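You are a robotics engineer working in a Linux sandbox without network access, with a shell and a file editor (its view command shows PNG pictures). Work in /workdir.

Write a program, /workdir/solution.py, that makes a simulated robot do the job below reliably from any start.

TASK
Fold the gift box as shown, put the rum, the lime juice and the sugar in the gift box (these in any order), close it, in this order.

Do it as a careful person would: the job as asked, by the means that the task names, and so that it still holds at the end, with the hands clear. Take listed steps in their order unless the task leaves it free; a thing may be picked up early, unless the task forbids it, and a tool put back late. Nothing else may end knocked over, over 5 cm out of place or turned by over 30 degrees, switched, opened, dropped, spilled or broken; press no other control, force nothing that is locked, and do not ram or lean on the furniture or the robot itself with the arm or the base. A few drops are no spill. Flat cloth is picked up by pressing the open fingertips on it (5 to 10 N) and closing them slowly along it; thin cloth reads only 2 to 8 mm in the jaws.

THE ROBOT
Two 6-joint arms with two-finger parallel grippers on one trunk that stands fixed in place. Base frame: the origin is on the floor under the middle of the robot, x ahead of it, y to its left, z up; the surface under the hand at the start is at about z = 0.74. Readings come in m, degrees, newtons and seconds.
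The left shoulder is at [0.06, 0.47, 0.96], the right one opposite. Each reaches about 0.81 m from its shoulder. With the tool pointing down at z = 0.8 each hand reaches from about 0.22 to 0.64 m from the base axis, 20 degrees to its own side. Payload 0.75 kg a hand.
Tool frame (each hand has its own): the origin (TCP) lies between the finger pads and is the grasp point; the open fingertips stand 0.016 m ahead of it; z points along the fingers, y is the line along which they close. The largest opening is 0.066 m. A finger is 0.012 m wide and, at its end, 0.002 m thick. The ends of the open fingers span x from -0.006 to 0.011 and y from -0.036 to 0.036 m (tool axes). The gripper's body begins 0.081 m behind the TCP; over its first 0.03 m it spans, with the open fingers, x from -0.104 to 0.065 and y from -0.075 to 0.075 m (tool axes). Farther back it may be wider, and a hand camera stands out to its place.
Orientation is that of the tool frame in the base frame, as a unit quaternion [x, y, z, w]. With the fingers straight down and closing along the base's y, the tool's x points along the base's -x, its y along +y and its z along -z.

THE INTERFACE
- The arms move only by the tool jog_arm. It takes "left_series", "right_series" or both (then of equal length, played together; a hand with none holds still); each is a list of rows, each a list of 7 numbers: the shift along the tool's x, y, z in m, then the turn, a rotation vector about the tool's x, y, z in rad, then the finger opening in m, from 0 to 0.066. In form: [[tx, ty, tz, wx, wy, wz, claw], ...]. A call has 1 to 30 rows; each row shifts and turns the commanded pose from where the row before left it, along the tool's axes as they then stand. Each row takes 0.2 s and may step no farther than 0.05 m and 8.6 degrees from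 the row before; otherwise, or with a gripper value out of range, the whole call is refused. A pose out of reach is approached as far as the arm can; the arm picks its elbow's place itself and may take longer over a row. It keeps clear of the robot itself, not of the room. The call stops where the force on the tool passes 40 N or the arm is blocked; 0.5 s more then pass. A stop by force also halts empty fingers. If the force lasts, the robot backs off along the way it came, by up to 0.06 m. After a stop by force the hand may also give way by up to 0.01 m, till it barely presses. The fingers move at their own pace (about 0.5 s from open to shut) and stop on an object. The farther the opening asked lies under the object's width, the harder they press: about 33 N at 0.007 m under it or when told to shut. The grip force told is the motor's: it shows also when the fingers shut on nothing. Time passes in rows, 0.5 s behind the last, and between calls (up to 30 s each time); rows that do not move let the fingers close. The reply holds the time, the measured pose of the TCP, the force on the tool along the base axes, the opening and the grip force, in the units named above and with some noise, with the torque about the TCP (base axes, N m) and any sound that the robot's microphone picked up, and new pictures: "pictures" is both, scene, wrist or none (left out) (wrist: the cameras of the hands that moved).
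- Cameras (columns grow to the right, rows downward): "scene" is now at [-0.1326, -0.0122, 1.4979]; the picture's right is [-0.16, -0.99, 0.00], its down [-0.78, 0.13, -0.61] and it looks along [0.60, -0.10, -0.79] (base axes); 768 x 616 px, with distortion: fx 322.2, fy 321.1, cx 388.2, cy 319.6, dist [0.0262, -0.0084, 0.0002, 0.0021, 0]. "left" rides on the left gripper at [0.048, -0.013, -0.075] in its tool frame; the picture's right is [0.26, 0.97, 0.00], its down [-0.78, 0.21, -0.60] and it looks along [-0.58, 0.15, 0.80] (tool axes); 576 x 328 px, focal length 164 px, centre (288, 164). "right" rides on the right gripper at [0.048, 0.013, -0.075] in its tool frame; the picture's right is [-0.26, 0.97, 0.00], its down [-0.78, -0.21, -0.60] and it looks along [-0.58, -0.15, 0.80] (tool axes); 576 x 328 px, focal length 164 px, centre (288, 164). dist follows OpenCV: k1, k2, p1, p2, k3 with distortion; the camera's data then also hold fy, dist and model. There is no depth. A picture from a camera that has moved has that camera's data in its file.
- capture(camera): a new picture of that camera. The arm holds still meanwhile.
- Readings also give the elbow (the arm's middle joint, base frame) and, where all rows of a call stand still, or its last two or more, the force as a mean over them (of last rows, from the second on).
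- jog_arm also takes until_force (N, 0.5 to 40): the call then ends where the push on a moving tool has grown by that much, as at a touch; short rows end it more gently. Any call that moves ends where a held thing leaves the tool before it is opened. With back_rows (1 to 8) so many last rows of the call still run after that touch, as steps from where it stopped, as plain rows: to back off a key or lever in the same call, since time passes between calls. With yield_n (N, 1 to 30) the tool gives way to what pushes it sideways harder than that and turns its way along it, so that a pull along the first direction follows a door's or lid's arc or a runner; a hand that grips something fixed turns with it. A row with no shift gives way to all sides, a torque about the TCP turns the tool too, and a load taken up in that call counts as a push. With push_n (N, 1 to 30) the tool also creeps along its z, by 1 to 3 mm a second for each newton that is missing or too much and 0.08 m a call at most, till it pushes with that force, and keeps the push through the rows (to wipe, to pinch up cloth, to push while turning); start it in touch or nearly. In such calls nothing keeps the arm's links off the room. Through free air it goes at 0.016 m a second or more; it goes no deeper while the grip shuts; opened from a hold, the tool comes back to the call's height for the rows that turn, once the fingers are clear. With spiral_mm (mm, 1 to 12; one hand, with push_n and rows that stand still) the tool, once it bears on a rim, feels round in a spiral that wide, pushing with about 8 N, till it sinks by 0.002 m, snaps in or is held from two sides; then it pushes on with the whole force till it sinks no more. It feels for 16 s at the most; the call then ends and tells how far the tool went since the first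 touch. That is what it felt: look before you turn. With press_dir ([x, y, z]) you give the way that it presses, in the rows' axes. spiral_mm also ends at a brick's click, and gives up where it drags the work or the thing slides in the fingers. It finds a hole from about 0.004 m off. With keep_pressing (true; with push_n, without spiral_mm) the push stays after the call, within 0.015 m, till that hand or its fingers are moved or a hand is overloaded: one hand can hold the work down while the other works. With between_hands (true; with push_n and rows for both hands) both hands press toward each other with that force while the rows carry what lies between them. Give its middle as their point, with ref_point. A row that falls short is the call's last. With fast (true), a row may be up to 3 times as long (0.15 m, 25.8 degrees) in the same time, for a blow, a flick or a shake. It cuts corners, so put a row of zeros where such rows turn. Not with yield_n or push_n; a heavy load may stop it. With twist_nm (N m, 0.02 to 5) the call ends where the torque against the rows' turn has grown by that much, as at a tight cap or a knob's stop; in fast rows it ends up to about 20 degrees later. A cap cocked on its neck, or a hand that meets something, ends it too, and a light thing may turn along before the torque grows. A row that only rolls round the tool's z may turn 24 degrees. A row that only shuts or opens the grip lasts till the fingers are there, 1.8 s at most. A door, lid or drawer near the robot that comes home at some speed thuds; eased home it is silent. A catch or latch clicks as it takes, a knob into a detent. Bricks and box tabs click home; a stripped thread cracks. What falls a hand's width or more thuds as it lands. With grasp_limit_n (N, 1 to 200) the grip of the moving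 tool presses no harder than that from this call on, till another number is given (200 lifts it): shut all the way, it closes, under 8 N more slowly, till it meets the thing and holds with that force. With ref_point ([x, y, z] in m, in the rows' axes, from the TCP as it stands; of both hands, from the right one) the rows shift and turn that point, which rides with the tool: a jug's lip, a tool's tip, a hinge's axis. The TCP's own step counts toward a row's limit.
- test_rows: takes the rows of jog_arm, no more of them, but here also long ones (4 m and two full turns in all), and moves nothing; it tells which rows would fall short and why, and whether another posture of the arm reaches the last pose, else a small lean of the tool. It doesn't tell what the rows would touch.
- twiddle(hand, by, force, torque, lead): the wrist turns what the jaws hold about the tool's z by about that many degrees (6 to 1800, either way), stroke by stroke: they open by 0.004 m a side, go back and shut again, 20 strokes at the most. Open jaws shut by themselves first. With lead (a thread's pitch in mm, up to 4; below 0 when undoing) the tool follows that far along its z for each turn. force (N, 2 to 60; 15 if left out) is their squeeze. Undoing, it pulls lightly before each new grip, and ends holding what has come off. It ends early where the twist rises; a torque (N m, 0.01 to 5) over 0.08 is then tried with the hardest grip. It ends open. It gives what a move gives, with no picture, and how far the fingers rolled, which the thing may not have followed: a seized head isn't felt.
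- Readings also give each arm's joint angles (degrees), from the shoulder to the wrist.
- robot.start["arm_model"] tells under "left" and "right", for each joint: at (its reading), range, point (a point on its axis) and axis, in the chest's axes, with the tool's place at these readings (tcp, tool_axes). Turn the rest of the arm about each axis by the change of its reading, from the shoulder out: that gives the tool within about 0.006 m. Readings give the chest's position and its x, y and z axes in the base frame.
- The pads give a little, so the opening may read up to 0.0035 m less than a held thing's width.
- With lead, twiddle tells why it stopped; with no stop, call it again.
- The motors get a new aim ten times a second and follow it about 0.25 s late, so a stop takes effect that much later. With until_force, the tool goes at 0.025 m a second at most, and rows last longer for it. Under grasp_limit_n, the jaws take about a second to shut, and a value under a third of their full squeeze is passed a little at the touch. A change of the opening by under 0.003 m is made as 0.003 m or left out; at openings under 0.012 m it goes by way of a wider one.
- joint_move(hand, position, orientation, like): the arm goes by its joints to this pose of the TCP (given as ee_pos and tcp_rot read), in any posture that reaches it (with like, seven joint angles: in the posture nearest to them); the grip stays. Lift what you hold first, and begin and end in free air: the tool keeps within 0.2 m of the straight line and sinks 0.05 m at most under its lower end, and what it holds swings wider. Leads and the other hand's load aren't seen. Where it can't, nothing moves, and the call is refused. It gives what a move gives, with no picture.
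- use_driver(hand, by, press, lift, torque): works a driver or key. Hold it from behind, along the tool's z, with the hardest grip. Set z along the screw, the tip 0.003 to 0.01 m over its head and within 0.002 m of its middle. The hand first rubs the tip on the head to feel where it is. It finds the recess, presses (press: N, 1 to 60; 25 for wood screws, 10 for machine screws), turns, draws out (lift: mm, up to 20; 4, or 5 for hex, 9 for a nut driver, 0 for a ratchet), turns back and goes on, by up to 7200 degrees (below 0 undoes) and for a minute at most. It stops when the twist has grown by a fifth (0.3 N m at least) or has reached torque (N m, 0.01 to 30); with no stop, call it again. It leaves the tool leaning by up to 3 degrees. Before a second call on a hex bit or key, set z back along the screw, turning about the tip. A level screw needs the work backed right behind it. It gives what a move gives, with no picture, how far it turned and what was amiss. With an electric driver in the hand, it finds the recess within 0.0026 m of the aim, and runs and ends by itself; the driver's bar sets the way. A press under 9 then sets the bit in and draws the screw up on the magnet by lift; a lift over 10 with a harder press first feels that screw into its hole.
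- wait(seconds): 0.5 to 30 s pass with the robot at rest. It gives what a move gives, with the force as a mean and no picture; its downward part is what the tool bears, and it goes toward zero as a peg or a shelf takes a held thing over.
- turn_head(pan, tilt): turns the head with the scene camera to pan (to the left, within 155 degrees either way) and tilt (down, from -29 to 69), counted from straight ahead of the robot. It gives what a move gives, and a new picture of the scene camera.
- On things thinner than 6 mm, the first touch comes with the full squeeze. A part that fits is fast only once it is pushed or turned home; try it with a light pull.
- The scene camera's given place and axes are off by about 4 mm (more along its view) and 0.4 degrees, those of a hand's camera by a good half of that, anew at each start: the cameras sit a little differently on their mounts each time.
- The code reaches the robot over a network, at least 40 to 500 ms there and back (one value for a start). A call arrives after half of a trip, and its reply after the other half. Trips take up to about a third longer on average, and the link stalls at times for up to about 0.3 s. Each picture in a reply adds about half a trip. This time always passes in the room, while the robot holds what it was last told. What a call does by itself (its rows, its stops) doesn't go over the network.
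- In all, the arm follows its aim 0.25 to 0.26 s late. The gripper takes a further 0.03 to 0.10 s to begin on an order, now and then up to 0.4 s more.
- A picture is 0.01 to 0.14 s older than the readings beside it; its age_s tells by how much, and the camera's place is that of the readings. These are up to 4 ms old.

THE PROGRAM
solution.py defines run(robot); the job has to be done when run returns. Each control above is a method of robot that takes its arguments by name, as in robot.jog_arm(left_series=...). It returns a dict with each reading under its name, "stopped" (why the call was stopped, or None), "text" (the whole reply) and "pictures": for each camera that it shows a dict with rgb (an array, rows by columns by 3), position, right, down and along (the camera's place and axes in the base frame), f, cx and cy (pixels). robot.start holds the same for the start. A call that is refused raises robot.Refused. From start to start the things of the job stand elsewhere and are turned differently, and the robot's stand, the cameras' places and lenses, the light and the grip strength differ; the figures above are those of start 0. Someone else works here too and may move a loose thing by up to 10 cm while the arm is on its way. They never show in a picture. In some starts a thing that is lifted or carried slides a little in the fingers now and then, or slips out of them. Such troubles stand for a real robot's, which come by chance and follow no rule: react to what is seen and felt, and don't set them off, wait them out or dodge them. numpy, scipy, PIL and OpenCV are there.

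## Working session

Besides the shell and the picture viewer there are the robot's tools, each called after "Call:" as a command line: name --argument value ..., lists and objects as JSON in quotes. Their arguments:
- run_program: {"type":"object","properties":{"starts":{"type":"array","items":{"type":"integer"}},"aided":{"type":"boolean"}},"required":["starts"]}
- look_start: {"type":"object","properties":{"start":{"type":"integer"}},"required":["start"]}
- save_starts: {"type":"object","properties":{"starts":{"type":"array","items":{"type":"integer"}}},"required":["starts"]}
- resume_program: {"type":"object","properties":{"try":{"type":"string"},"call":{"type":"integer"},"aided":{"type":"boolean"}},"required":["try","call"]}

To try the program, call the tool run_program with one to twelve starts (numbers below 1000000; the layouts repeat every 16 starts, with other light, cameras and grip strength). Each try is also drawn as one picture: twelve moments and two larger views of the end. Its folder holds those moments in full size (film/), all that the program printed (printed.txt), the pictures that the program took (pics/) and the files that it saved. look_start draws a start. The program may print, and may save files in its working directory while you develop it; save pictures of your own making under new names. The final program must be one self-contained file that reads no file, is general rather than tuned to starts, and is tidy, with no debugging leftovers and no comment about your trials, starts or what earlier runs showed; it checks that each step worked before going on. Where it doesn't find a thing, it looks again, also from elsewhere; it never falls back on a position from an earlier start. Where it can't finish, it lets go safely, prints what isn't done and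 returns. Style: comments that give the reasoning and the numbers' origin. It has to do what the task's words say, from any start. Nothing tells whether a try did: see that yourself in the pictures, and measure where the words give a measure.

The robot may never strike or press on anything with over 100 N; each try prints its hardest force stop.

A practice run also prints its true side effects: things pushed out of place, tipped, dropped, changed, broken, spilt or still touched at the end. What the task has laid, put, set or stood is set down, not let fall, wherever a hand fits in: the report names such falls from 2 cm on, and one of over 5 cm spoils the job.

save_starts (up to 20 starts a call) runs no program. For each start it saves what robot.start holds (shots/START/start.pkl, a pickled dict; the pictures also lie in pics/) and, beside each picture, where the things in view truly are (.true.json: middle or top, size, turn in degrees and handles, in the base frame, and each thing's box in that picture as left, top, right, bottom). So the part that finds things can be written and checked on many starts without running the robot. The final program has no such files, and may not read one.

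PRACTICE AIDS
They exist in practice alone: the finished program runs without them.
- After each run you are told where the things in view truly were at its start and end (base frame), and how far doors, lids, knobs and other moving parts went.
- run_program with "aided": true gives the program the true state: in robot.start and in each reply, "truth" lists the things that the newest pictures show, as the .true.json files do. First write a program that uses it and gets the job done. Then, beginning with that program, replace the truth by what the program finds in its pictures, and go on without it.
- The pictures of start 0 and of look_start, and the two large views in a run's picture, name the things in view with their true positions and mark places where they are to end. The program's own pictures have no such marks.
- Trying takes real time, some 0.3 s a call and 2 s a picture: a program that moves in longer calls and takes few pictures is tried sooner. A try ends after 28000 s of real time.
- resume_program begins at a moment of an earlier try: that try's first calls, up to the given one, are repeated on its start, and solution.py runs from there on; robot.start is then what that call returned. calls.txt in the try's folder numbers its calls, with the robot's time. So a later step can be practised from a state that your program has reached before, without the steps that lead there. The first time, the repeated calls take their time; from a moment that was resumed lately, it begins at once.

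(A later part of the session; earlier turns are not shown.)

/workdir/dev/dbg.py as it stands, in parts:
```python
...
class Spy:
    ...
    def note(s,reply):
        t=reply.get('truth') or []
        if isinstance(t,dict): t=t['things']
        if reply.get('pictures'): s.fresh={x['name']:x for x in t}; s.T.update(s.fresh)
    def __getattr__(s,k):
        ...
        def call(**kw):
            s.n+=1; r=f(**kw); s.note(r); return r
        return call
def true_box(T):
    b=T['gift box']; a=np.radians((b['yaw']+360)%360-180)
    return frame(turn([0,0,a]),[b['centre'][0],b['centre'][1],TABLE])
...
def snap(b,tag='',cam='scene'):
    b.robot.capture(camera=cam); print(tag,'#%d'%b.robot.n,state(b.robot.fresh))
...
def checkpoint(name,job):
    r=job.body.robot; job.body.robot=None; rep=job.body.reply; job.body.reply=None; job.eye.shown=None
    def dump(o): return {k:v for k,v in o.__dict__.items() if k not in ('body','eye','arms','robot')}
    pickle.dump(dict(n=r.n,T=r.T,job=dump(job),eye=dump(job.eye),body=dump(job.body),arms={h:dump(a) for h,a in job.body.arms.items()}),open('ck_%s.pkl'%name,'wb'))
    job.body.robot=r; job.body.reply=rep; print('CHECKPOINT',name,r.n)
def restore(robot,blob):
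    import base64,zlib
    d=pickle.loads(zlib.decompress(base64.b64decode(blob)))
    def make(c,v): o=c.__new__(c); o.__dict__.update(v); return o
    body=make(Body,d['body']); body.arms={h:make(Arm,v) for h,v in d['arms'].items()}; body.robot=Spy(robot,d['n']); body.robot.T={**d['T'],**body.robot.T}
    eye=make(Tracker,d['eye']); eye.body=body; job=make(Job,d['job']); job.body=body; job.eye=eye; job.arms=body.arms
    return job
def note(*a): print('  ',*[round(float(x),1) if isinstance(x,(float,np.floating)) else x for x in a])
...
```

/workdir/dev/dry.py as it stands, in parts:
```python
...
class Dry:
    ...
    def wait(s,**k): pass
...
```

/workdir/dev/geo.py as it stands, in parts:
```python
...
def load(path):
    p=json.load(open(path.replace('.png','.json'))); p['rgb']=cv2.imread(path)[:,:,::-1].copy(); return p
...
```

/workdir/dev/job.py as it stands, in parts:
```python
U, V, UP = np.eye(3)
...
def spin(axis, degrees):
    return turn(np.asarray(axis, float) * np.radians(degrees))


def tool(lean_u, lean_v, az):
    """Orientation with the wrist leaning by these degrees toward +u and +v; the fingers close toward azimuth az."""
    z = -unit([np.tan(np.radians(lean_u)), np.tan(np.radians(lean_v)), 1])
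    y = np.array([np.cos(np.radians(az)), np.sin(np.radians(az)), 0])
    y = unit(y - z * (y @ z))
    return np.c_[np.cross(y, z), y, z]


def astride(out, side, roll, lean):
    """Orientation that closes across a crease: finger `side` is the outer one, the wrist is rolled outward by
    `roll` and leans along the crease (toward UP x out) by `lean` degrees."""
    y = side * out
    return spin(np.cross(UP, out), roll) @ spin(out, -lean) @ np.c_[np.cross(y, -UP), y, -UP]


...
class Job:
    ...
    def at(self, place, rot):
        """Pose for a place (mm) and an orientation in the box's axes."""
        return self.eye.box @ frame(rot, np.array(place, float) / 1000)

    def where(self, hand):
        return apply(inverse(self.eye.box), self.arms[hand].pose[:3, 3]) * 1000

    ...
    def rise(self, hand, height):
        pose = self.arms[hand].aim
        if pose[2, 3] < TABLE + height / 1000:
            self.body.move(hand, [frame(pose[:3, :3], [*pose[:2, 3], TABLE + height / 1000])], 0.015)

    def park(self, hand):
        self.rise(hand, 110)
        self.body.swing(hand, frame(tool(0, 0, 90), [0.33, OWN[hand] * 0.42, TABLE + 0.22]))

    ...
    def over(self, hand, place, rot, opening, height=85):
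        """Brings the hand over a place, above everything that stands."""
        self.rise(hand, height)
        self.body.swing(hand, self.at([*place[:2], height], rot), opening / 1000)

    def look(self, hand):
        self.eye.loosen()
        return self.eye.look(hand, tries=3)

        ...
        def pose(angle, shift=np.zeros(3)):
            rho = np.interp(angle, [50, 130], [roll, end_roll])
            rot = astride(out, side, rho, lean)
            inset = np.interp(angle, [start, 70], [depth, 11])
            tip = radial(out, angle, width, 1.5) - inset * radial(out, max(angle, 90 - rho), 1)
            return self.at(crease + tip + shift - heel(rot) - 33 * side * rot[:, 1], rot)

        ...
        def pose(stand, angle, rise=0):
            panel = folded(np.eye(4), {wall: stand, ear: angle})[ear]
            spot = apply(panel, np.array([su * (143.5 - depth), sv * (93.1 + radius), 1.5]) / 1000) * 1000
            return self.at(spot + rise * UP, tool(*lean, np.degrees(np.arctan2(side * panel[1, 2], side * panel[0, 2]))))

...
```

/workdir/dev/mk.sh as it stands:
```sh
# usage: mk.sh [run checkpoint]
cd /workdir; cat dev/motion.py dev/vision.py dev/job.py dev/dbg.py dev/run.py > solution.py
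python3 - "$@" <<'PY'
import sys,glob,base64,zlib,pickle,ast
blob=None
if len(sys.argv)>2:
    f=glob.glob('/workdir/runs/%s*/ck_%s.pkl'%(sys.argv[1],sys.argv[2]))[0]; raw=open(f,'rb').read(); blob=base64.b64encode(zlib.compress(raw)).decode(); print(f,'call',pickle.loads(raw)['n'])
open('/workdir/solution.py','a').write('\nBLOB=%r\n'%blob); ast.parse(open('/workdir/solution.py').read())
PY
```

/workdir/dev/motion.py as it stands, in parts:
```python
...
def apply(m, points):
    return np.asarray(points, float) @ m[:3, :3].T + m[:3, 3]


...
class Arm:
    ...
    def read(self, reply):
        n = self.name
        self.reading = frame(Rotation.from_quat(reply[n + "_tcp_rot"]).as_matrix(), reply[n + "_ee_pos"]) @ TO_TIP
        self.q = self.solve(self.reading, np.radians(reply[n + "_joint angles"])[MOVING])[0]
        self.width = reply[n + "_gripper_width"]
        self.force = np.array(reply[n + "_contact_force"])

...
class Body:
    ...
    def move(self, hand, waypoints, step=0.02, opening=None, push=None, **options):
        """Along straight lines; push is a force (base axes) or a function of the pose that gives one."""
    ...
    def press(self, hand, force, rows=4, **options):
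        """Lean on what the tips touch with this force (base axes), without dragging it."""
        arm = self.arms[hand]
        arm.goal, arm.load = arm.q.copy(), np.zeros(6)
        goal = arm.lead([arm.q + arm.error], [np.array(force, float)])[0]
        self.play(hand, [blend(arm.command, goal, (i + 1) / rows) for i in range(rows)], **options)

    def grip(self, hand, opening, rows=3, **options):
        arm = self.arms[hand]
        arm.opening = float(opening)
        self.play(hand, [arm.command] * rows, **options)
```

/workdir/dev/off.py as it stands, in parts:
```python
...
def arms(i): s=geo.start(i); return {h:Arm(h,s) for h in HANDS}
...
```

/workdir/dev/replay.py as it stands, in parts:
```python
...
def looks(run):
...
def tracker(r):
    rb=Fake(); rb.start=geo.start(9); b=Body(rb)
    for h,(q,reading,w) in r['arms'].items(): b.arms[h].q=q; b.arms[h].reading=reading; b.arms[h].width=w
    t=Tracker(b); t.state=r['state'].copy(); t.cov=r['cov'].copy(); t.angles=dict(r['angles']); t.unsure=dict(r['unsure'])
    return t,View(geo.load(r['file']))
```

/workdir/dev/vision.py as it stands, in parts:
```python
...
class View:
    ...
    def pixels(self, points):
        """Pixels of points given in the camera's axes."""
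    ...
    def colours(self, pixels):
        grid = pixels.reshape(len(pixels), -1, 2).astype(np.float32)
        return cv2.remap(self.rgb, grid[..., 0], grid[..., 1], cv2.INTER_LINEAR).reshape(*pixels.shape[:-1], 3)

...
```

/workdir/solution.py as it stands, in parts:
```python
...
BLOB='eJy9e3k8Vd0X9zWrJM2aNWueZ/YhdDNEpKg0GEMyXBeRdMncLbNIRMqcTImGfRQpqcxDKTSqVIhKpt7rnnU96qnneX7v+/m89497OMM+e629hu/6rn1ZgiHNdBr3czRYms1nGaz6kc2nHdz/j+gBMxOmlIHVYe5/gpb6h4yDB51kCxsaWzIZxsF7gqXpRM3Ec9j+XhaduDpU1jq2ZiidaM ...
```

```bash
cd /workdir; python3 - <<'E'
s=open('dev/dbg.py').read()
s=s.replace("s.n+=1; r=f(**kw); s.note(r); return r","""s.n+=1; r=f(**kw); s.note(r)
            for line in r['text'].splitlines():
                if any(w in line.lower() for w in ('click','thud','heard','sound','microph','crack')): print('   SOUND',s.n,line[:150],[k for k in r if line.startswith(k)])
            return r""")
open('dev/dbg.py','w').write(s)
E
cat > dev/run.py <<'E'
def run(robot):
    j=restore(robot,BLOB); b=j.body; pose=j.front_pose
    def tell(t):
        T=b.robot; snap(b,'%s w%.1f g%.0f %s f%s'%(t,b.arms['left'].width*1000,b.reply['left_grasp_force'],j.where('left'),b.arms['left'].force),'left')
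    try:
        b.grip('right',0.035); j.rise('right',100); print(b.reply['text']); snap(b,'free')
        rot=astride(U,1,0,0)
        j.over('left',(0,93),rot,0,85); j.look('left')
        b.move('left',[j.at([0,93.3,62],rot)],0.006); tell('above')
        b.move('left',[j.at([0,93.3,57],rot)],0.002,push=-3*UP); tell('touch')
        for f in (8,15,25):
            b.press('left',-f*UP); tell('press %d'%f)
        j.rise('left',85); tell('up')
        checkpoint('front',j)
    except Stop as e: print(e); snap(b,'','left'); j.rise('left',90)
E
sh dev/mk.sh 053 front
```

```text
/workdir/runs/053_start9/ck_front.pkl call 263
```

Call:
resume_program --try "053_start9" --call 263 --aided true

```text
start 9: the program ran to its end; ended at 546 s after 17 calls; force stops 1, the hardest at 44 N; side effects: none; picture: runs/054_start9/film.png
truly, at the start (base frame, m): gift box middle [0.406, 0.096, 0.741], turned 180.0 degrees; rum middle [0.667, 0.404, 0.751], turned 123.0 degrees; gift box inside top [0.405, 0.094, 0.743], turned 180.0 degrees; lime juice middle [0.609, -0.444, 0.75], turned 69.0 degrees; sugar middle [0.325, -0.393, 0.751], turned -136.0 degrees; gift box front wall middle [0.406, 0.219, 0.741], turned to -0.0 degrees (shut 90.0, open 0.0); gift box wall top middle [0.407, 0.249, 0.741], turned to -0.0 degrees (shut 90.0, open 0.0); gift box right front ear middle [0.288, 0.219, 0.741], turned to -0.0 degrees (shut 90.0, open 0.0); gift box inner wall middle [0.407, 0.278, 0.741], turned to -0.0 degrees (shut 90.0, open 0.0); gift box right side middle [0.287, 0.097, 0.741], turned to 0.0 degrees (shut 90.0, open 0.0); gift box left front ear middle [0.524, 0.217, 0.741], turned to -0.0 degrees (shut 90.0, open 0.0); gift box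 right lid wing middle [0.296, -0.148, 0.741], turned to 0.0 degrees (shut 90.0, open 0.0); gift box left side middle [0.524, 0.095, 0.741], turned to 0.0 degrees (shut 90.0, open 0.0); gift box lid middle [0.404, -0.145, 0.741], turned to 0.0 degrees (shut 90.0, open 0.0); gift box right back ear middle [0.287, -0.026, 0.741], turned to 0.0 degrees (shut 90.0, open 0.0); gift box back wall middle [0.405, -0.027, 0.741], turned to -0.0 degrees (shut 90.0, open 0.0)
truly, at the end (base frame, m): gift box middle [0.363, 0.088, 0.741], turned -178.0 degrees; gift box inside top [0.363, 0.086, 0.743], turned -178.0 degrees; lime juice middle [0.609, -0.444, 0.75], turned 69.0 degrees; sugar middle [0.325, -0.393, 0.751], turned -136.0 degrees; gift box wall top middle [0.36, 0.181, 0.796], turned to 70.1 degrees (shut 90.0, open 0.0); gift box inner wall middle [0.36, 0.177, 0.771], turned to 107.2 degrees (shut 90.0, open 0.0); gift box front wall middle [0.36, 0.184, 0.768], turned to 89.7 degrees (shut 90.0, open 0.0); gift box right side middle [0.272, 0.085, 0.768], turned to 90.0 degrees (shut 90.0, open 0.0); gift box right front ear middle [0.298, 0.179, 0.768], turned to 89.6 degrees (shut 90.0, open 0.0); gift box right back ear middle [0.303, -0.015, 0.768], turned to 74.8 degrees (shut 90.0, open 0.0); gift box left side middle [0.455, 0.09, 0.768], turned to 88.3 degrees (shut 90.0, open 0.0); gift box back wall middle [0.367, -0.036, 0.741], turned to 0.0 degrees (shut 90.0, open 0.0); gift box left back ear middle [0.43, -0.011, 0.769], turned to 75.7 degrees (shut 90.0, open 0.0); gift box right lid wing middle [0.262, -0.16, 0.742], turned to 0.1 degrees (shut 90.0, open 0.0); gift box lid middle [0.37, -0.154, 0.741], turned to -0.0 degrees (shut 90.0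, open 0.0); leaflet middle [0.68, 0.092, 0.873], turned -84.0 degrees
truly, parts that move: gift box front wall turns from 90 (shut) to 0 (open) degrees: -0 at the start, -0 to 90.5 on the way, 89.7 at the end; gift box wall top turns from 90 (shut) to 0 (open) degrees: -0 at the start, -0 to 97.4 on the way, 70.1 at the end; gift box right front ear turns from 90 (shut) to 0 (open) degrees: -0 at the start, -0 to 90.1 on the way, 89.6 at the end; gift box inner wall turns from 90 (shut) to 0 (open) degrees: -0 at the start, -0 to 109.3 on the way, 107.2 at the end; gift box right side turns from 90 (shut) to 0 (open) degrees: 0 at the start, 0 to 90.5 on the way, 90 at the end; gift box left front ear turns from 90 (shut) to 0 (open) degrees: -0 at the start, -0 to 103.8 on the way, 89.6 at the end; gift box right lid wing turns from 90 (shut) to 0 (open) degrees: 0 at the start, 0 to 0.1 on the way, 0.1 at the end; gift box left side turns from 90 (shut) to 0 (open) degrees: 0 at the start, 0 to 90.9 on the way, 88.3 at the end
time: 529.7
left_ee_pos: [0.3429, 0.182, 0.8337]
left_tcp_rot: [-0.008, 1.0, -0.001, 0.0]
left_contact_force: [-0.1, 0.6, -5.9]
left_wrist_torque: [-0.08, -0.19, -0.03]
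left_gripper_width: 0.0403
left_grasp_force: 0.0
left_joint angles: [45.5, 21.7, 0.0, 106.0, 0.1, 52.3, 46.3]
left_elbow: [0.177, 0.351, 1.217]
right_ee_pos: [0.2726, 0.0644, 0.8601]
right_tcp_rot: [0.707, 0.681, 0.12, -0.15]
right_contact_force: [-1.0, -2.9, -6.7]
right_wrist_torque: [0.22, -0.03, -0.04]
right_gripper_width: 0.0347
right_grasp_force: 0.1
right_joint angles: [64.5, 38.1, 0.0, 74.4, 14.7, 49.2, 148.7]
right_elbow: [0.1598, -0.2612, 1.1599]
right joints allow a turn about the tool's z of: [20.0, -320.0]
chest position: [-0.0001, -0.0001, 0.9601]
chest axes: [[1.0, 0.0, 0.0], [0.0, 1.0, 0.0], [0.0, 0.0, 1.0]]
head pan, tilt: [-4.7, 45.8]
free #266 box [0.363, 0.088, 0.742] -178.0 t0 FW90 WT70 IW109 fFE90 nFE90 fBE76 nBE75 fS88 nS90
above w0.0 g24 [ 0.9 93.3 62.3] f[-4.3  4.1  3.4] #271 box [0.363, 0.088, 0.742] -178.0 t0 FW90 WT70 IW109 fBE76 nBE75 fS88 nS90
touch w0.0 g24 [-0.3 94.3 57.3] f[ 3.  -2.9 13.9] #273 box [0.363, 0.088, 0.742] -178.0 t0 FW90 WT70 IW108 fBE76 nBE75 fS88 nS90
press 8 w0.0 g24 [-0.2 94.4 57. ] f[ 5.3 -6.3 21.4] #275 box [0.363, 0.088, 0.742] -178.0 t0 FW90 WT70 IW108 fBE76 nBE75 fS88 nS90 BW-1
press 15 w0.0 g24 [-0.2 94.6 56.8] f[ 8.4 -7.2 32.4] #277 box [0.363, 0.088, 0.742] -178.0 t0 FW90 WT70 IW108 fBE76 nBE75 fS88 nS90
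stopped in row 3 (left hand): the force on the tool passed its limit at 44 N (the readings are from after the stop); the commanded pose is now the measured one
 #279 box [0.363, 0.088, 0.741] -178.0 t0 FW90 WT70 IW107 fBE76 nBE75 fS88 nS90
```

```bash
cd /workdir; cat > dev/run.py <<'E'
def run(robot):
    j=restore(robot,BLOB); b=j.body; pose=j.front_pose
    b.grip('right',0.035); j.rise('right',100); j.park('left')
    rot=tool(0,-25,180); print(rot)
    if rot[1,0]>0: rot=tool(0,-25,0)
    j.over('right',(-40,50),rot,66,100); snap(b,'','right')
    b.move('right',[j.at([-40,70,25],rot)],0.01); snap(b,'','right')
    rot=spin(U,20)@rot
    b.move('right',[j.at([-40,75,20],rot)],0.01); snap(b,'','right')
    j.rise('right',100)
E
sh dev/mk.sh 053 front
```

```text
/workdir/runs/053_start9/ck_front.pkl call 263
```

Call:
resume_program --try "053_start9" --call 263 --aided true

```text
start 9: the program crashed; ended at 545 s after 8 calls; force stops 0; side effects: none; picture: runs/055_start9/film.png
truly, at the start (base frame, m): gift box middle [0.406, 0.096, 0.741], turned 180.0 degrees; rum middle [0.667, 0.404, 0.751], turned 123.0 degrees; gift box inside top [0.405, 0.094, 0.743], turned 180.0 degrees; lime juice middle [0.609, -0.444, 0.75], turned 69.0 degrees; sugar middle [0.325, -0.393, 0.751], turned -136.0 degrees; gift box front wall middle [0.406, 0.219, 0.741], turned to -0.0 degrees (shut 90.0, open 0.0); gift box wall top middle [0.407, 0.249, 0.741], turned to -0.0 degrees (shut 90.0, open 0.0); gift box right front ear middle [0.288, 0.219, 0.741], turned to -0.0 degrees (shut 90.0, open 0.0); gift box inner wall middle [0.407, 0.278, 0.741], turned to -0.0 degrees (shut 90.0, open 0.0); gift box right side middle [0.287, 0.097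, 0.741], turned to 0.0 degrees (shut 90.0, open 0.0); gift box left front ear middle [0.524, 0.217, 0.741], turned to -0.0 degrees (shut 90.0, open 0.0); gift box right lid wing middle [0.296, -0.148, 0.741], turned to 0.0 degrees (shut 90.0, open 0.0); gift box left side middle [0.524, 0.095, 0.741], turned to 0.0 degrees (shut 90.0, open 0.0); gift box lid middle [0.404, -0.145, 0.741], turned to 0.0 degrees (shut 90.0, open 0.0); gift box right back ear middle [0.287, -0.026, 0.741], turned to 0.0 degrees (shut 90.0, open 0.0); gift box back wall middle [0.405, -0.027, 0.741], turned to -0.0 degrees (shut 90.0, open 0.0)
truly, at the end (base frame, m): gift box middle [0.363, 0.088, 0.742], turned -178.0 degrees; rum middle [0.667, 0.404, 0.751], turned 123.0 degrees; gift box inside top [0.363, 0.086, 0.743], turned -178.0 degrees; lime juice middle [0.609, -0.444, 0.75], turned 69.0 degrees; sugar middle [0.325, -0.393, 0.751], turned -136.0 degrees; gift box wall top middle [0.361, 0.181, 0.796], turned to 69.7 degrees (shut 90.0, open 0.0); gift box right front ear middle [0.299, 0.179, 0.768], turned to 89.6 degrees (shut 90.0, open 0.0); gift box inner wall middle [0.361, 0.177, 0.771], turned to 108.6 degrees (shut 90.0, open 0.0); gift box front wall middle [0.361, 0.184, 0.768], turned to 89.8 degrees (shut 90.0, open 0.0); gift box right side middle [0.272, 0.085, 0.768], turned to 90.0 degrees (shut 90.0, open 0.0); gift box left side middle [0.456, 0.09, 0.768], turned to 88.3 degrees (shut 90.0, open 0.0); gift box right back ear middle [0.303, -0.015, 0.768], turned to 74.8 degrees (shut 90.0, open 0.0); gift box left back ear middle [0.43, -0.011, 0.769], turned to 75.7 degrees (shut 90.0, open 0.0); gift box back wall middle [0.367, -0.035, 0.742],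 turned to -0.1 degrees (shut 90.0, open 0.0); gift box lid middle [0.37, -0.153, 0.741], turned to 0.1 degrees (shut 90.0, open 0.0); gift box right lid wing middle [0.263, -0.16, 0.742], turned to 0.1 degrees (shut 90.0, open 0.0)
truly, parts that move: gift box front wall turns from 90 (shut) to 0 (open) degrees: -0 at the start, -0 to 89.8 on the way, 89.8 at the end; gift box wall top turns from 90 (shut) to 0 (open) degrees: -0 at the start, -0 to 69.7 on the way, 69.7 at the end; gift box right front ear turns from 90 (shut) to 0 (open) degrees: -0 at the start, -0 to 89.6 on the way, 89.6 at the end; gift box inner wall turns from 90 (shut) to 0 (open) degrees: -0 at the start, -0 to 108.6 on the way, 108.6 at the end; gift box right side turns from 90 (shut) to 0 (open) degrees: 0 at the start, 0 to 90 on the way, 90 at the end; gift box left front ear turns from 90 (shut) to 0 (open) degrees: -0 at the start, -0 to -0 on the way, -0 at the end; gift box right lid wing turns from 90 (shut) to 0 (open) degrees: 0 at the start, 0 to 0.1 on the way, 0.1 at the end; gift box left side turns from 90 (shut) to 0 (open) degrees: 0 at the start, 0 to 88.3 on the way, 88.3 at the end
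[[-0.  -1.  -0. ]
 [-0.9  0.   0.4]
 [-0.4  0.  -0.9]]
 #271 box [0.363, 0.088, 0.742] -178.0 t0 FW90 WT70 IW109 nFE90 fBE76 nBE75 fS88 nS90
Traceback (most recent call last):
  File "solution.py", line 853, in run
    b.move('right',[j.at([-40,70,25],rot)],0.01); snap(b,'','right')
    ~~~~~~^^^^^^^^^^^^^^^^^^^^^^^^^^^^^^^^^^^^^^
  File "solution.py", line 217, in move
    self.play(hand, arm.lead(arm.follow(poses, arm.goal + arm.error), forces), **options)
                             ~~~~~~~~~~^^^^^^^^^^^^^^^^^^^^^^^^^^^^^
  File "solution.py", line 133, in follow
    raise Stop(f"the {self.name} hand can't reach {pose[:3, 3].round(3)}")
<run_path>.Stop: the right hand can't reach [0.3 0.2 0.8]
```

```bash
cd /workdir; python3 - <<'E'
import glob
from PIL import Image
f=sorted(glob.glob('runs/055*/pics/*right.png'))[-3:]; print(f)
W=Image.new('RGB',(1152,656*2))
for k,x in enumerate(f[-2:]): W.paste(Image.open(x).rotate(180).resize((1152,656),Image.LANCZOS),(0,656*k))
W.save('/tmp/a.png')
E
```

```text
['runs/055_start9/pics/325_right.png']
```

View /tmp/a.png

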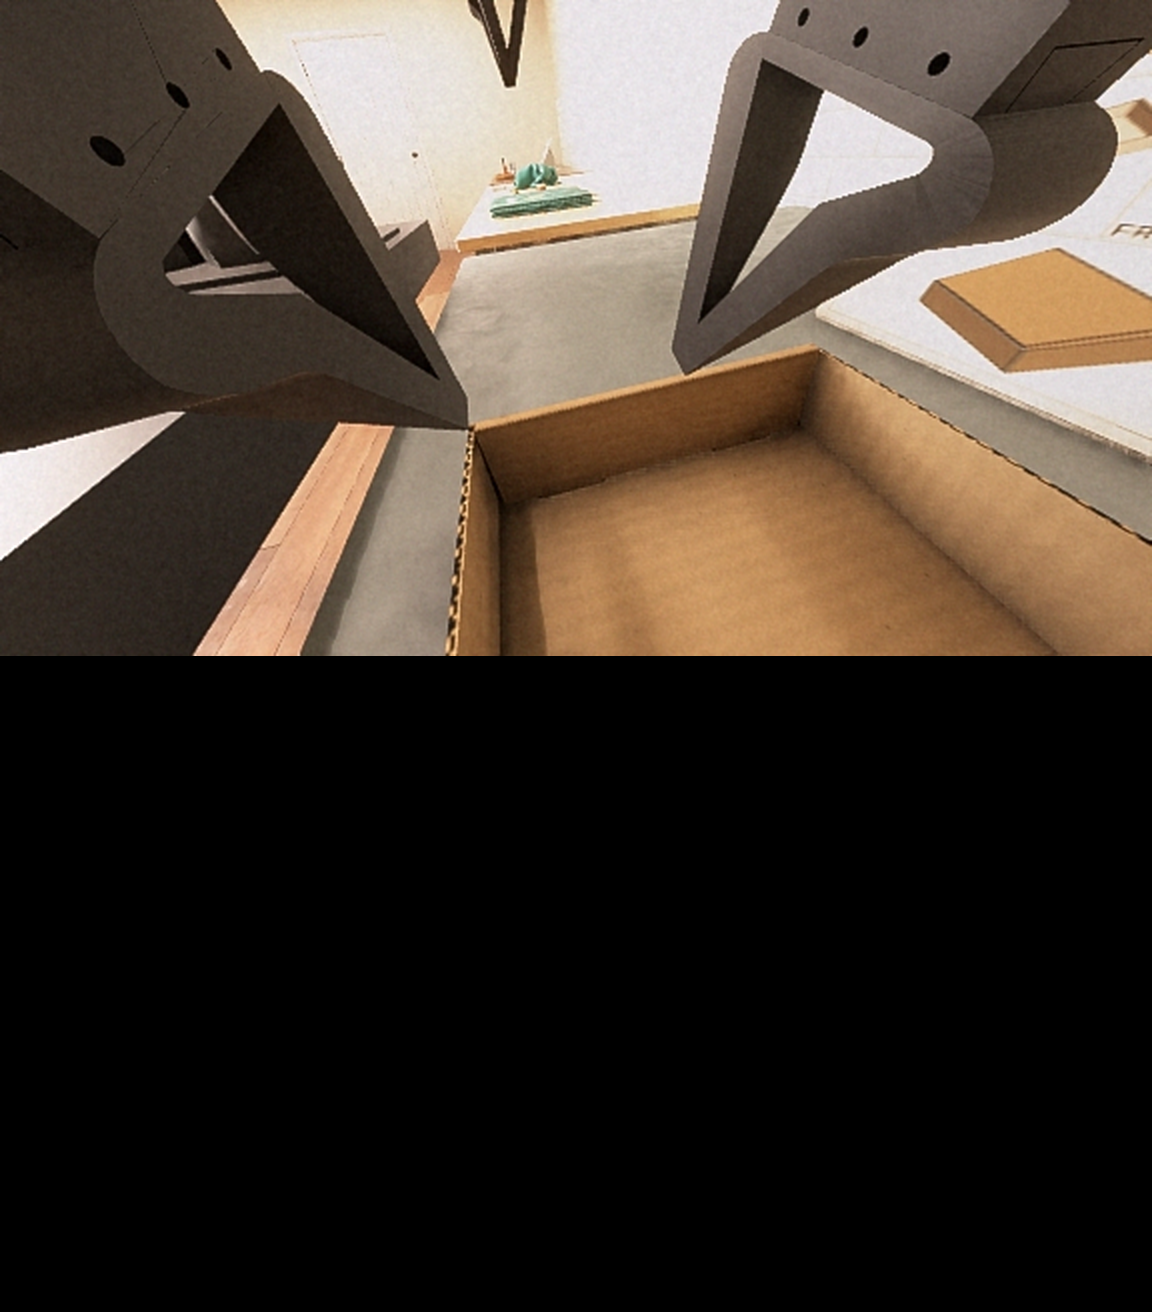

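```bash
cd /workdir; python3 - <<'E'
import glob
from PIL import Image,ImageOps
a=Image.open('runs/055_start9/pics/325_right.png').rotate(180).crop((230,165,430,275)).resize((1200,660),Image.BICUBIC)
ImageOps.autocontrast(a.convert('RGB')).save('/tmp/a.png')
E
python3 -c "
import json;d=json.load(open('/workdir/shots/9/pics/000_scene.true.json'));d=d['things'] if isinstance(d,dict) else d
for t in d:
  if any(k in t['name'] for k in ('inner','wall top','front wall','inside')) or t['name']=='gift box': print(t)"
```

```text
{'name': 'gift box', 'centre': [0.406, 0.096, 0.741], 'size': [0.183, 0.193, 0.003], 'yaw': 180.0, 'tilt': 0, 'foot_top_z': [0.74, 0.743], 'box': [281, 350, 368, 420]}
{'name': 'gift box inside', 'top': [0.405, 0.094, 0.743], 'size': [0.156, 0.156], 'yaw': 180.0}
{'name': 'gift box front wall', 'centre': [0.406, 0.219, 0.741], 'moves': 'turns', 'axis': [1.0, -0.01, 0.0], 'pivot': [0.406, 0.192, 0.741], 'now': -0.0, 'shut_open': [90.0, 0.0], 'box': [255, 354, 289, 423]}
{'name': 'gift box wall top', 'centre': [0.407, 0.249, 0.741], 'moves': 'turns', 'axis': [1.0, -0.01, 0.0], 'pivot': [0.407, 0.245, 0.741], 'now': -0.0, 'shut_open': [90.0, 0.0], 'box': [253, 357, 268, 421]}
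{'name': 'gift box inner wall', 'centre': [0.407, 0.278, 0.741], 'handles': [[0.407, 0.296, 0.741]], 'moves': 'turns', 'axis': [1.0, -0.01, 0.0], 'pivot': [0.407, 0.252, 0.741], 'now': -0.0, 'shut_open': [90.0, 0.0], 'box': [229, 357, 265, 421]}
```

View /tmp/a.png

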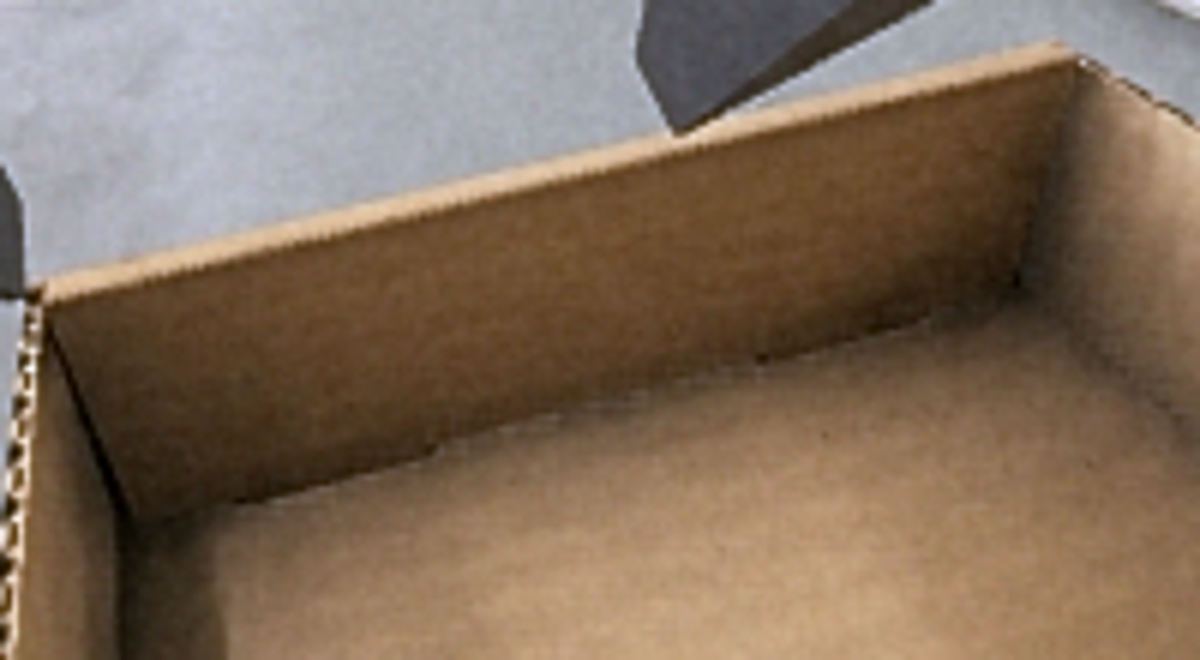

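```bash
cd /workdir; cat > /tmp/r.py <<'E'
import sys; sys.path.insert(0,'/workdir/dev')
from replay import *
from PIL import Image,ImageDraw
out=[]
for run in ('046','042'):
  for r in looks(run)[:2]:
    if r['name']=='scene': continue
    t,v=tracker(r); t.look(r['name'],v,3); view,poses=t.shown
    u,w=np.meshgrid(np.arange(-100,100,.2),np.arange(110,70,-.2))
    im=view.colours(view.pixels(apply(poses['floor'],np.stack([u,w,0*u+3],-1)/1000))).clip(0,255).astype(np.uint8)
    im=Image.fromarray(im); d=ImageDraw.Draw(im)
    for y in (88.4,91.4): 
        for x in range(0,1000,50): d.line([x,(110-y)*5,x+6,(110-y)*5],fill=(255,0,0))
    out.append(np.array(im)); print(r['file'],t.last)
Image.fromarray(np.vstack(out)).save('/tmp/a.png')
E
python3 /tmp/r.py
cat > dev/run.py <<'E'
def run(robot):
    j=restore(robot,BLOB); b=j.body; pose=j.front_pose
    def tell(t):
        T=b.robot; snap(b,'%s w%.1f g%.0f %s f%s'%(t,b.arms['left'].width*1000,b.reply['left_grasp_force'],j.where('left'),b.arms['left'].force),'left')
        print('     ',[b.robot.T['gift box '+n]['now'] for n in ('front wall','wall top','inner wall')])
    try:
        b.grip('left',0,3)
        b.move('left',[pose(84,20,8,14)]*3); tell('roll8')
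        b.grip('left',0.025); tell('open')
        b.move('left',[pose(81,7,0,25)],0.004); b.grip('left',0,6); tell('low')
        b.robot.wait(seconds=3); tell('waited')
        b.move('left',[pose(89,6,-5,9)]*3); tell('roll-5')
        b.grip('left',0.04); tell('open')
        j.rise('left',85)
        snap(b); checkpoint('front',j)
    except Stop as e: print(e); snap(b,'','left'); j.rise('left',90)
E
sh dev/mk.sh 053 rolled
```

```text
/workdir/runs/046_start9/pics/134_left.png ('left', 131, 191, 0.7, True)
/workdir/runs/046_start9/pics/154_left.png ('left', 155, 164, 0.8, True)
/workdir/runs/042_start9/pics/046_left.png ('left', 102, 116, 1.0, True)
/workdir/runs/042_start9/pics/067_left.png ('left', 240, 266, 0.9, True)
/workdir/runs/053_start9/ck_rolled.pkl call 249
```

Call:
resume_program --try "053_start9" --call 249 --aided true

```text
start 9: the program ran to its end; ended at 528 s after 16 calls; force stops 0; side effects: kit box right side is still touched; picture: runs/056_start9/film.png
truly, at the start (base frame, m): gift box middle [0.406, 0.096, 0.741], turned 180.0 degrees; rum middle [0.667, 0.404, 0.751], turned 123.0 degrees; gift box inside top [0.405, 0.094, 0.743], turned 180.0 degrees; lime juice middle [0.609, -0.444, 0.75], turned 69.0 degrees; sugar middle [0.325, -0.393, 0.751], turned -136.0 degrees; gift box front wall middle [0.406, 0.219, 0.741], turned to -0.0 degrees (shut 90.0, open 0.0); gift box wall top middle [0.407, 0.249, 0.741], turned to -0.0 degrees (shut 90.0, open 0.0); gift box right front ear middle [0.288, 0.219, 0.741], turned to -0.0 degrees (shut 90.0, open 0.0); gift box inner wall middle [0.407, 0.278, 0.741], turned to -0.0 degrees (shut 90.0, open 0.0); gift box right side middle [0.287, 0.097,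 0.741], turned to 0.0 degrees (shut 90.0, open 0.0); gift box left front ear middle [0.524, 0.217, 0.741], turned to -0.0 degrees (shut 90.0, open 0.0); gift box right lid wing middle [0.296, -0.148, 0.741], turned to 0.0 degrees (shut 90.0, open 0.0); gift box left side middle [0.524, 0.095, 0.741], turned to 0.0 degrees (shut 90.0, open 0.0); gift box lid middle [0.404, -0.145, 0.741], turned to 0.0 degrees (shut 90.0, open 0.0); gift box right back ear middle [0.287, -0.026, 0.741], turned to 0.0 degrees (shut 90.0, open 0.0); gift box back wall middle [0.405, -0.027, 0.741], turned to -0.0 degrees (shut 90.0, open 0.0)
truly, at the end (base frame, m): gift box middle [0.361, 0.089, 0.741], turned -178.0 degrees; rum middle [0.667, 0.404, 0.751], turned 123.0 degrees; gift box inside top [0.361, 0.088, 0.743], turned -178.0 degrees; lime juice middle [0.609, -0.444, 0.75], turned 69.0 degrees; sugar middle [0.325, -0.393, 0.751], turned -136.0 degrees; gift box right side middle [0.27, 0.086, 0.768], turned to 90.2 degrees (shut 90.0, open 0.0); gift box wall top middle [0.357, 0.183, 0.795], turned to 76.2 degrees (shut 90.0, open 0.0); gift box inner wall middle [0.358, 0.179, 0.77], turned to 102.8 degrees (shut 90.0, open 0.0); gift box front wall middle [0.357, 0.186, 0.768], turned to 89.6 degrees (shut 90.0, open 0.0); gift box right back ear middle [0.302, -0.014, 0.768], turned to 74.7 degrees (shut 90.0, open 0.0); gift box back wall middle [0.366, -0.034, 0.742], turned to 0.0 degrees (shut 90.0, open 0.0); gift box left side middle [0.453, 0.093, 0.768], turned to 88.6 degrees (shut 90.0, open 0.0); gift box left back ear middle [0.429, -0.009, 0.769], turned to 75.5 degrees (shut 90.0, open 0.0); gift box right lid wing middle [0.263, -0.16, 0.742], turned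 to 0.1 degrees (shut 90.0, open 0.0); gift box lid middle [0.371, -0.152, 0.742], turned to -0.0 degrees (shut 90.0, open 0.0); gift box left lid wing middle [0.479, -0.151, 0.742], turned to 0.1 degrees (shut 90.0, open 0.0)
truly, parts that move: gift box front wall turns from 90 (shut) to 0 (open) degrees: -0 at the start, -0 to 90.5 on the way, 89.6 at the end; gift box wall top turns from 90 (shut) to 0 (open) degrees: -0 at the start, -0 to 97.4 on the way, 76.2 at the end; gift box right front ear turns from 90 (shut) to 0 (open) degrees: -0 at the start, -0 to 90.1 on the way, 89.6 at the end; gift box inner wall turns from 90 (shut) to 0 (open) degrees: -0 at the start, -0 to 109.9 on the way, 102.8 at the end; gift box right side turns from 90 (shut) to 0 (open) degrees: 0 at the start, 0 to 90.5 on the way, 90.2 at the end; gift box left front ear turns from 90 (shut) to 0 (open) degrees: -0 at the start, -0 to 103.8 on the way, 89.6 at the end; gift box right lid wing turns from 90 (shut) to 0 (open) degrees: 0 at the start, 0 to 0.1 on the way, 0.1 at the end; gift box left side turns from 90 (shut) to 0 (open) degrees: 0 at the start, 0 to 90.9 on the way, 88.6 at the end
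roll8 w13.2 g33 [-7.8 87.5 22.4] f[ 4.6 -6.1  4.4] #252 box [0.362, 0.087, 0.741] -179.0 t0 FW89 WT74 IW98 fFE90 nFE90 fBE76 nBE75 fS88 nS90
      [89.1, 74.0, 97.6]
open w25.2 g1 [-8.1 87.4 22.5] f[-1.7 -0.5  1.1] #254 box [0.362, 0.088, 0.742] -178.0 t0 FW88 WT74 IW86 fFE89 nFE90 fBE76 nBE75 fS88 nS90
      [88.3, 74.4, 86.0]
low w8.1 g33 [-10.2  92.5   3.8] f[-4.7  2.9  5.5] #257 box [0.361, 0.09, 0.742] -178.0 t0 FW90 WT70 IW110 fFE90 nFE90 fBE76 nBE75 fS88 nS90
      [90.0, 70.3, 109.8]
waited w8.1 g33 [-10.2  92.5   3.8] f[-4.7  2.9  5.5] #259 box [0.361, 0.09, 0.742] -178.0 t0 FW90 WT70 IW110 fFE90 nFE90 fBE76 nBE75 fS88 nS90
      [90.0, 70.4, 109.7]
roll-5 w8.7 g33 [-11.   93.5   3.6] f[-7.1  5.7  5. ] #261 box [0.361, 0.091, 0.742] -177.0 t0 FW90 WT76 IW105 fFE90 nFE90 fBE76 nBE75 fS89 nS90
      [90.3, 75.7, 104.6]
open w38.9 g0 [-9.7 96.1  4.4] f[-0.2  3.2  3.5] #263 box [0.361, 0.089, 0.741] -178.0 t0 FW90 WT76 IW103 fFE90 nFE90 fBE76 nBE75 fS89 nS90
      [89.7, 75.9, 103.1]
 #265 box [0.361, 0.089, 0.741] -178.0 t0 FW90 WT76 IW103 fBE76 nBE75 fS89 nS90
CHECKPOINT front 265
```

View /tmp/a.png

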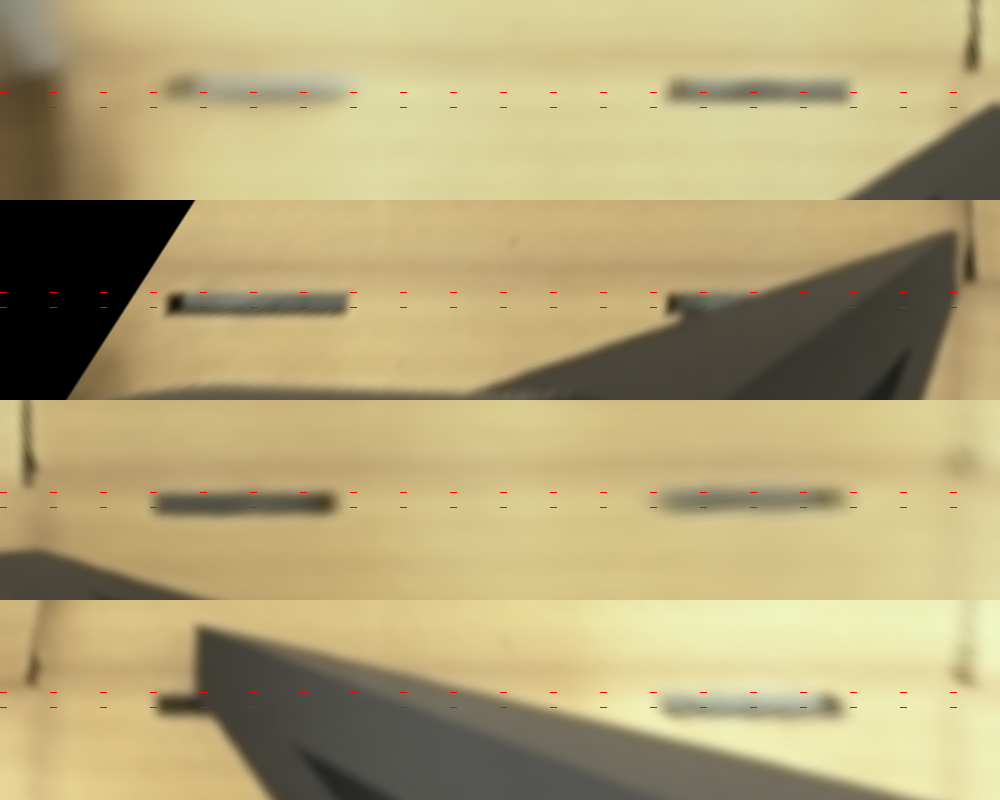

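```bash
cd /workdir; cat > dev/run.py <<'E'
def run(robot):
    j=restore(robot,BLOB); b=j.body; pose=j.front_pose
    def tell(t):
        T=b.robot; snap(b,'%s w%.1f g%.0f %s f%s'%(t,b.arms['left'].width*1000,b.reply['left_grasp_force'],j.where('left'),b.arms['left'].force),'left')
    try:
        b.move('left',[pose(78,9,0,30)],0.004,opening=0.03); b.grip('left',0,6); tell('low')
        for r in (-5,-10,-15,-20):
            b.move('left',[pose(88.5,8-r*0.08,r,9)]*3); tell('roll %d'%r)
        b.grip('left',0.04); tell('open')
        j.rise('left',85)
        snap(b); checkpoint('front',j)
    except Stop as e: print(e); snap(b,'','left'); j.rise('left',90)
E
sed -i 's/        b.move(.left.,\[pose(78,9,0,30)\]/        j.over("left",(-10,93),astride(V,1,0,0),40,70); b.move("left",[pose(78,9,0,30)]/' dev/run.py
sh dev/mk.sh 056 front
```

```text
/workdir/runs/056_start9/ck_front.pkl call 265
```

Call:
resume_program --try "056_start9" --call 265 --aided true

```text
start 9: the program ran to its end; ended at 545 s after 16 calls; force stops 0; side effects: kit box right side is still touched; picture: runs/057_start9/film.png
truly, at the start (base frame, m): gift box middle [0.406, 0.096, 0.741], turned 180.0 degrees; rum middle [0.667, 0.404, 0.751], turned 123.0 degrees; gift box inside top [0.405, 0.094, 0.743], turned 180.0 degrees; lime juice middle [0.609, -0.444, 0.75], turned 69.0 degrees; sugar middle [0.325, -0.393, 0.751], turned -136.0 degrees; gift box front wall middle [0.406, 0.219, 0.741], turned to -0.0 degrees (shut 90.0, open 0.0); gift box wall top middle [0.407, 0.249, 0.741], turned to -0.0 degrees (shut 90.0, open 0.0); gift box right front ear middle [0.288, 0.219, 0.741], turned to -0.0 degrees (shut 90.0, open 0.0); gift box inner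 wall middle [0.407, 0.278, 0.741], turned to -0.0 degrees (shut 90.0, open 0.0); gift box right side middle [0.287, 0.097, 0.741], turned to 0.0 degrees (shut 90.0, open 0.0); gift box left front ear middle [0.524, 0.217, 0.741], turned to -0.0 degrees (shut 90.0, open 0.0); gift box right lid wing middle [0.296, -0.148, 0.741], turned to 0.0 degrees (shut 90.0, open 0.0); gift box left side middle [0.524, 0.095, 0.741], turned to 0.0 degrees (shut 90.0, open 0.0); gift box lid middle [0.404, -0.145, 0.741], turned to 0.0 degrees (shut 90.0, open 0.0); gift box right back ear middle [0.287, -0.026, 0.741], turned to 0.0 degrees (shut 90.0, open 0.0); gift box back wall middle [0.405, -0.027, 0.741], turned to -0.0 degrees (shut 90.0, open 0.0)
truly, at the end (base frame, m): gift box middle [0.362, 0.088, 0.742], turned -178.0 degrees; rum middle [0.667, 0.404, 0.751], turned 123.0 degrees; gift box inside top [0.362, 0.086, 0.744], turned -178.0 degrees; lime juice middle [0.609, -0.444, 0.75], turned 69.0 degrees; sugar middle [0.325, -0.393, 0.751], turned -136.0 degrees; gift box right side middle [0.271, 0.085, 0.77], turned to 90.1 degrees (shut 90.0, open 0.0); gift box wall top middle [0.36, 0.181, 0.796], turned to 80.9 degrees (shut 90.0, open 0.0); gift box inner wall middle [0.36, 0.178, 0.77], turned to 98.2 degrees (shut 90.0, open 0.0); gift box front wall middle [0.36, 0.185, 0.769], turned to 89.5 degrees (shut 90.0, open 0.0); gift box right back ear middle [0.303, -0.015, 0.769], turned to 74.7 degrees (shut 90.0, open 0.0); gift box back wall middle [0.366, -0.035, 0.743], turned to 0.1 degrees (shut 90.0, open 0.0); gift box left side middle [0.455, 0.091, 0.768], turned to 88.9 degrees (shut 90.0, open 0.0); gift box left back ear middle [0.429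, -0.01, 0.769], turned to 75.5 degrees (shut 90.0, open 0.0); gift box right lid wing middle [0.262, -0.16, 0.743], turned to 0.1 degrees (shut 90.0, open 0.0); gift box lid middle [0.37, -0.153, 0.742], turned to -0.3 degrees (shut 90.0, open 0.0); gift box left lid wing middle [0.478, -0.153, 0.742], turned to 0.1 degrees (shut 90.0, open 0.0)
truly, parts that move: gift box front wall turns from 90 (shut) to 0 (open) degrees: -0 at the start, -0 to 90.5 on the way, 89.5 at the end; gift box wall top turns from 90 (shut) to 0 (open) degrees: -0 at the start, -0 to 96.1 on the way, 80.9 at the end; gift box right front ear turns from 90 (shut) to 0 (open) degrees: -0 at the start, -0 to -0 on the way, -0 at the end; gift box inner wall turns from 90 (shut) to 0 (open) degrees: -0 at the start, -0 to 109.9 on the way, 98.2 at the end; gift box right side turns from 90 (shut) to 0 (open) degrees: 0 at the start, 0 to 90.2 on the way, 90.1 at the end; gift box left front ear turns from 90 (shut) to 0 (open) degrees: -0 at the start, -0 to -0 on the way, -0 at the end; gift box right lid wing turns from 90 (shut) to 0 (open) degrees: 0 at the start, 0 to 0.1 on the way, 0.1 at the end; gift box left side turns from 90 (shut) to 0 (open) degrees: 0 at the start, 0 to 90 on the way, 88.9 at the end
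low w8.1 g33 [-8.7 92.3  9.7] f[ 0.5 -0.3  4.1] #269 box [0.361, 0.09, 0.742] -177.0 t0 FW90 WT77 IW103 fBE76 nBE75 fS89 nS90
   SOUND 270 heard: click, click ['heard']
roll -5 w8.7 g33 [-8.7 92.7  9.3] f[-7.3  8.4  2.9] #271 box [0.361, 0.09, 0.742] -177.0 t0 FW90 WT80 IW100 fBE76 nBE75 fS89 nS90
roll -10 w10.1 g33 [-5.8 92.3 12.3] f[-5.  10.7  5.6] #273 box [0.363, 0.089, 0.743] -178.0 t1 FW90 WT81 IW100 fBE76 nBE75 fS89 nS90 BW1
roll -15 w14.0 g33 [-5.4 94.  12.8] f[-4.7 14.3  5.8] #275 box [0.363, 0.089, 0.744] -178.0 t1 FW90 WT81 IW99 fBE76 nBE75 fS89 nS90 BW1
roll -20 w18.5 g33 [-5.3 95.9 12.6] f[-3.1 15.5  6.5] #277 box [0.363, 0.089, 0.744] -178.0 t1 FW90 WT82 IW99 fBE76 nBE75 fS89 nS90 BW2
open w39.5 g0 [-10.5  92.8  11.1] f[-3.6  7.1  4.1] #279 box [0.363, 0.088, 0.742] -178.0 t0 FW90 WT81 IW98 fBE76 nBE75 fS89 nS90
 #281 box [0.362, 0.088, 0.742] -178.0 t0 FW90 WT81 IW98 fBE76 nBE75 fS89 nS90
CHECKPOINT front 281
```

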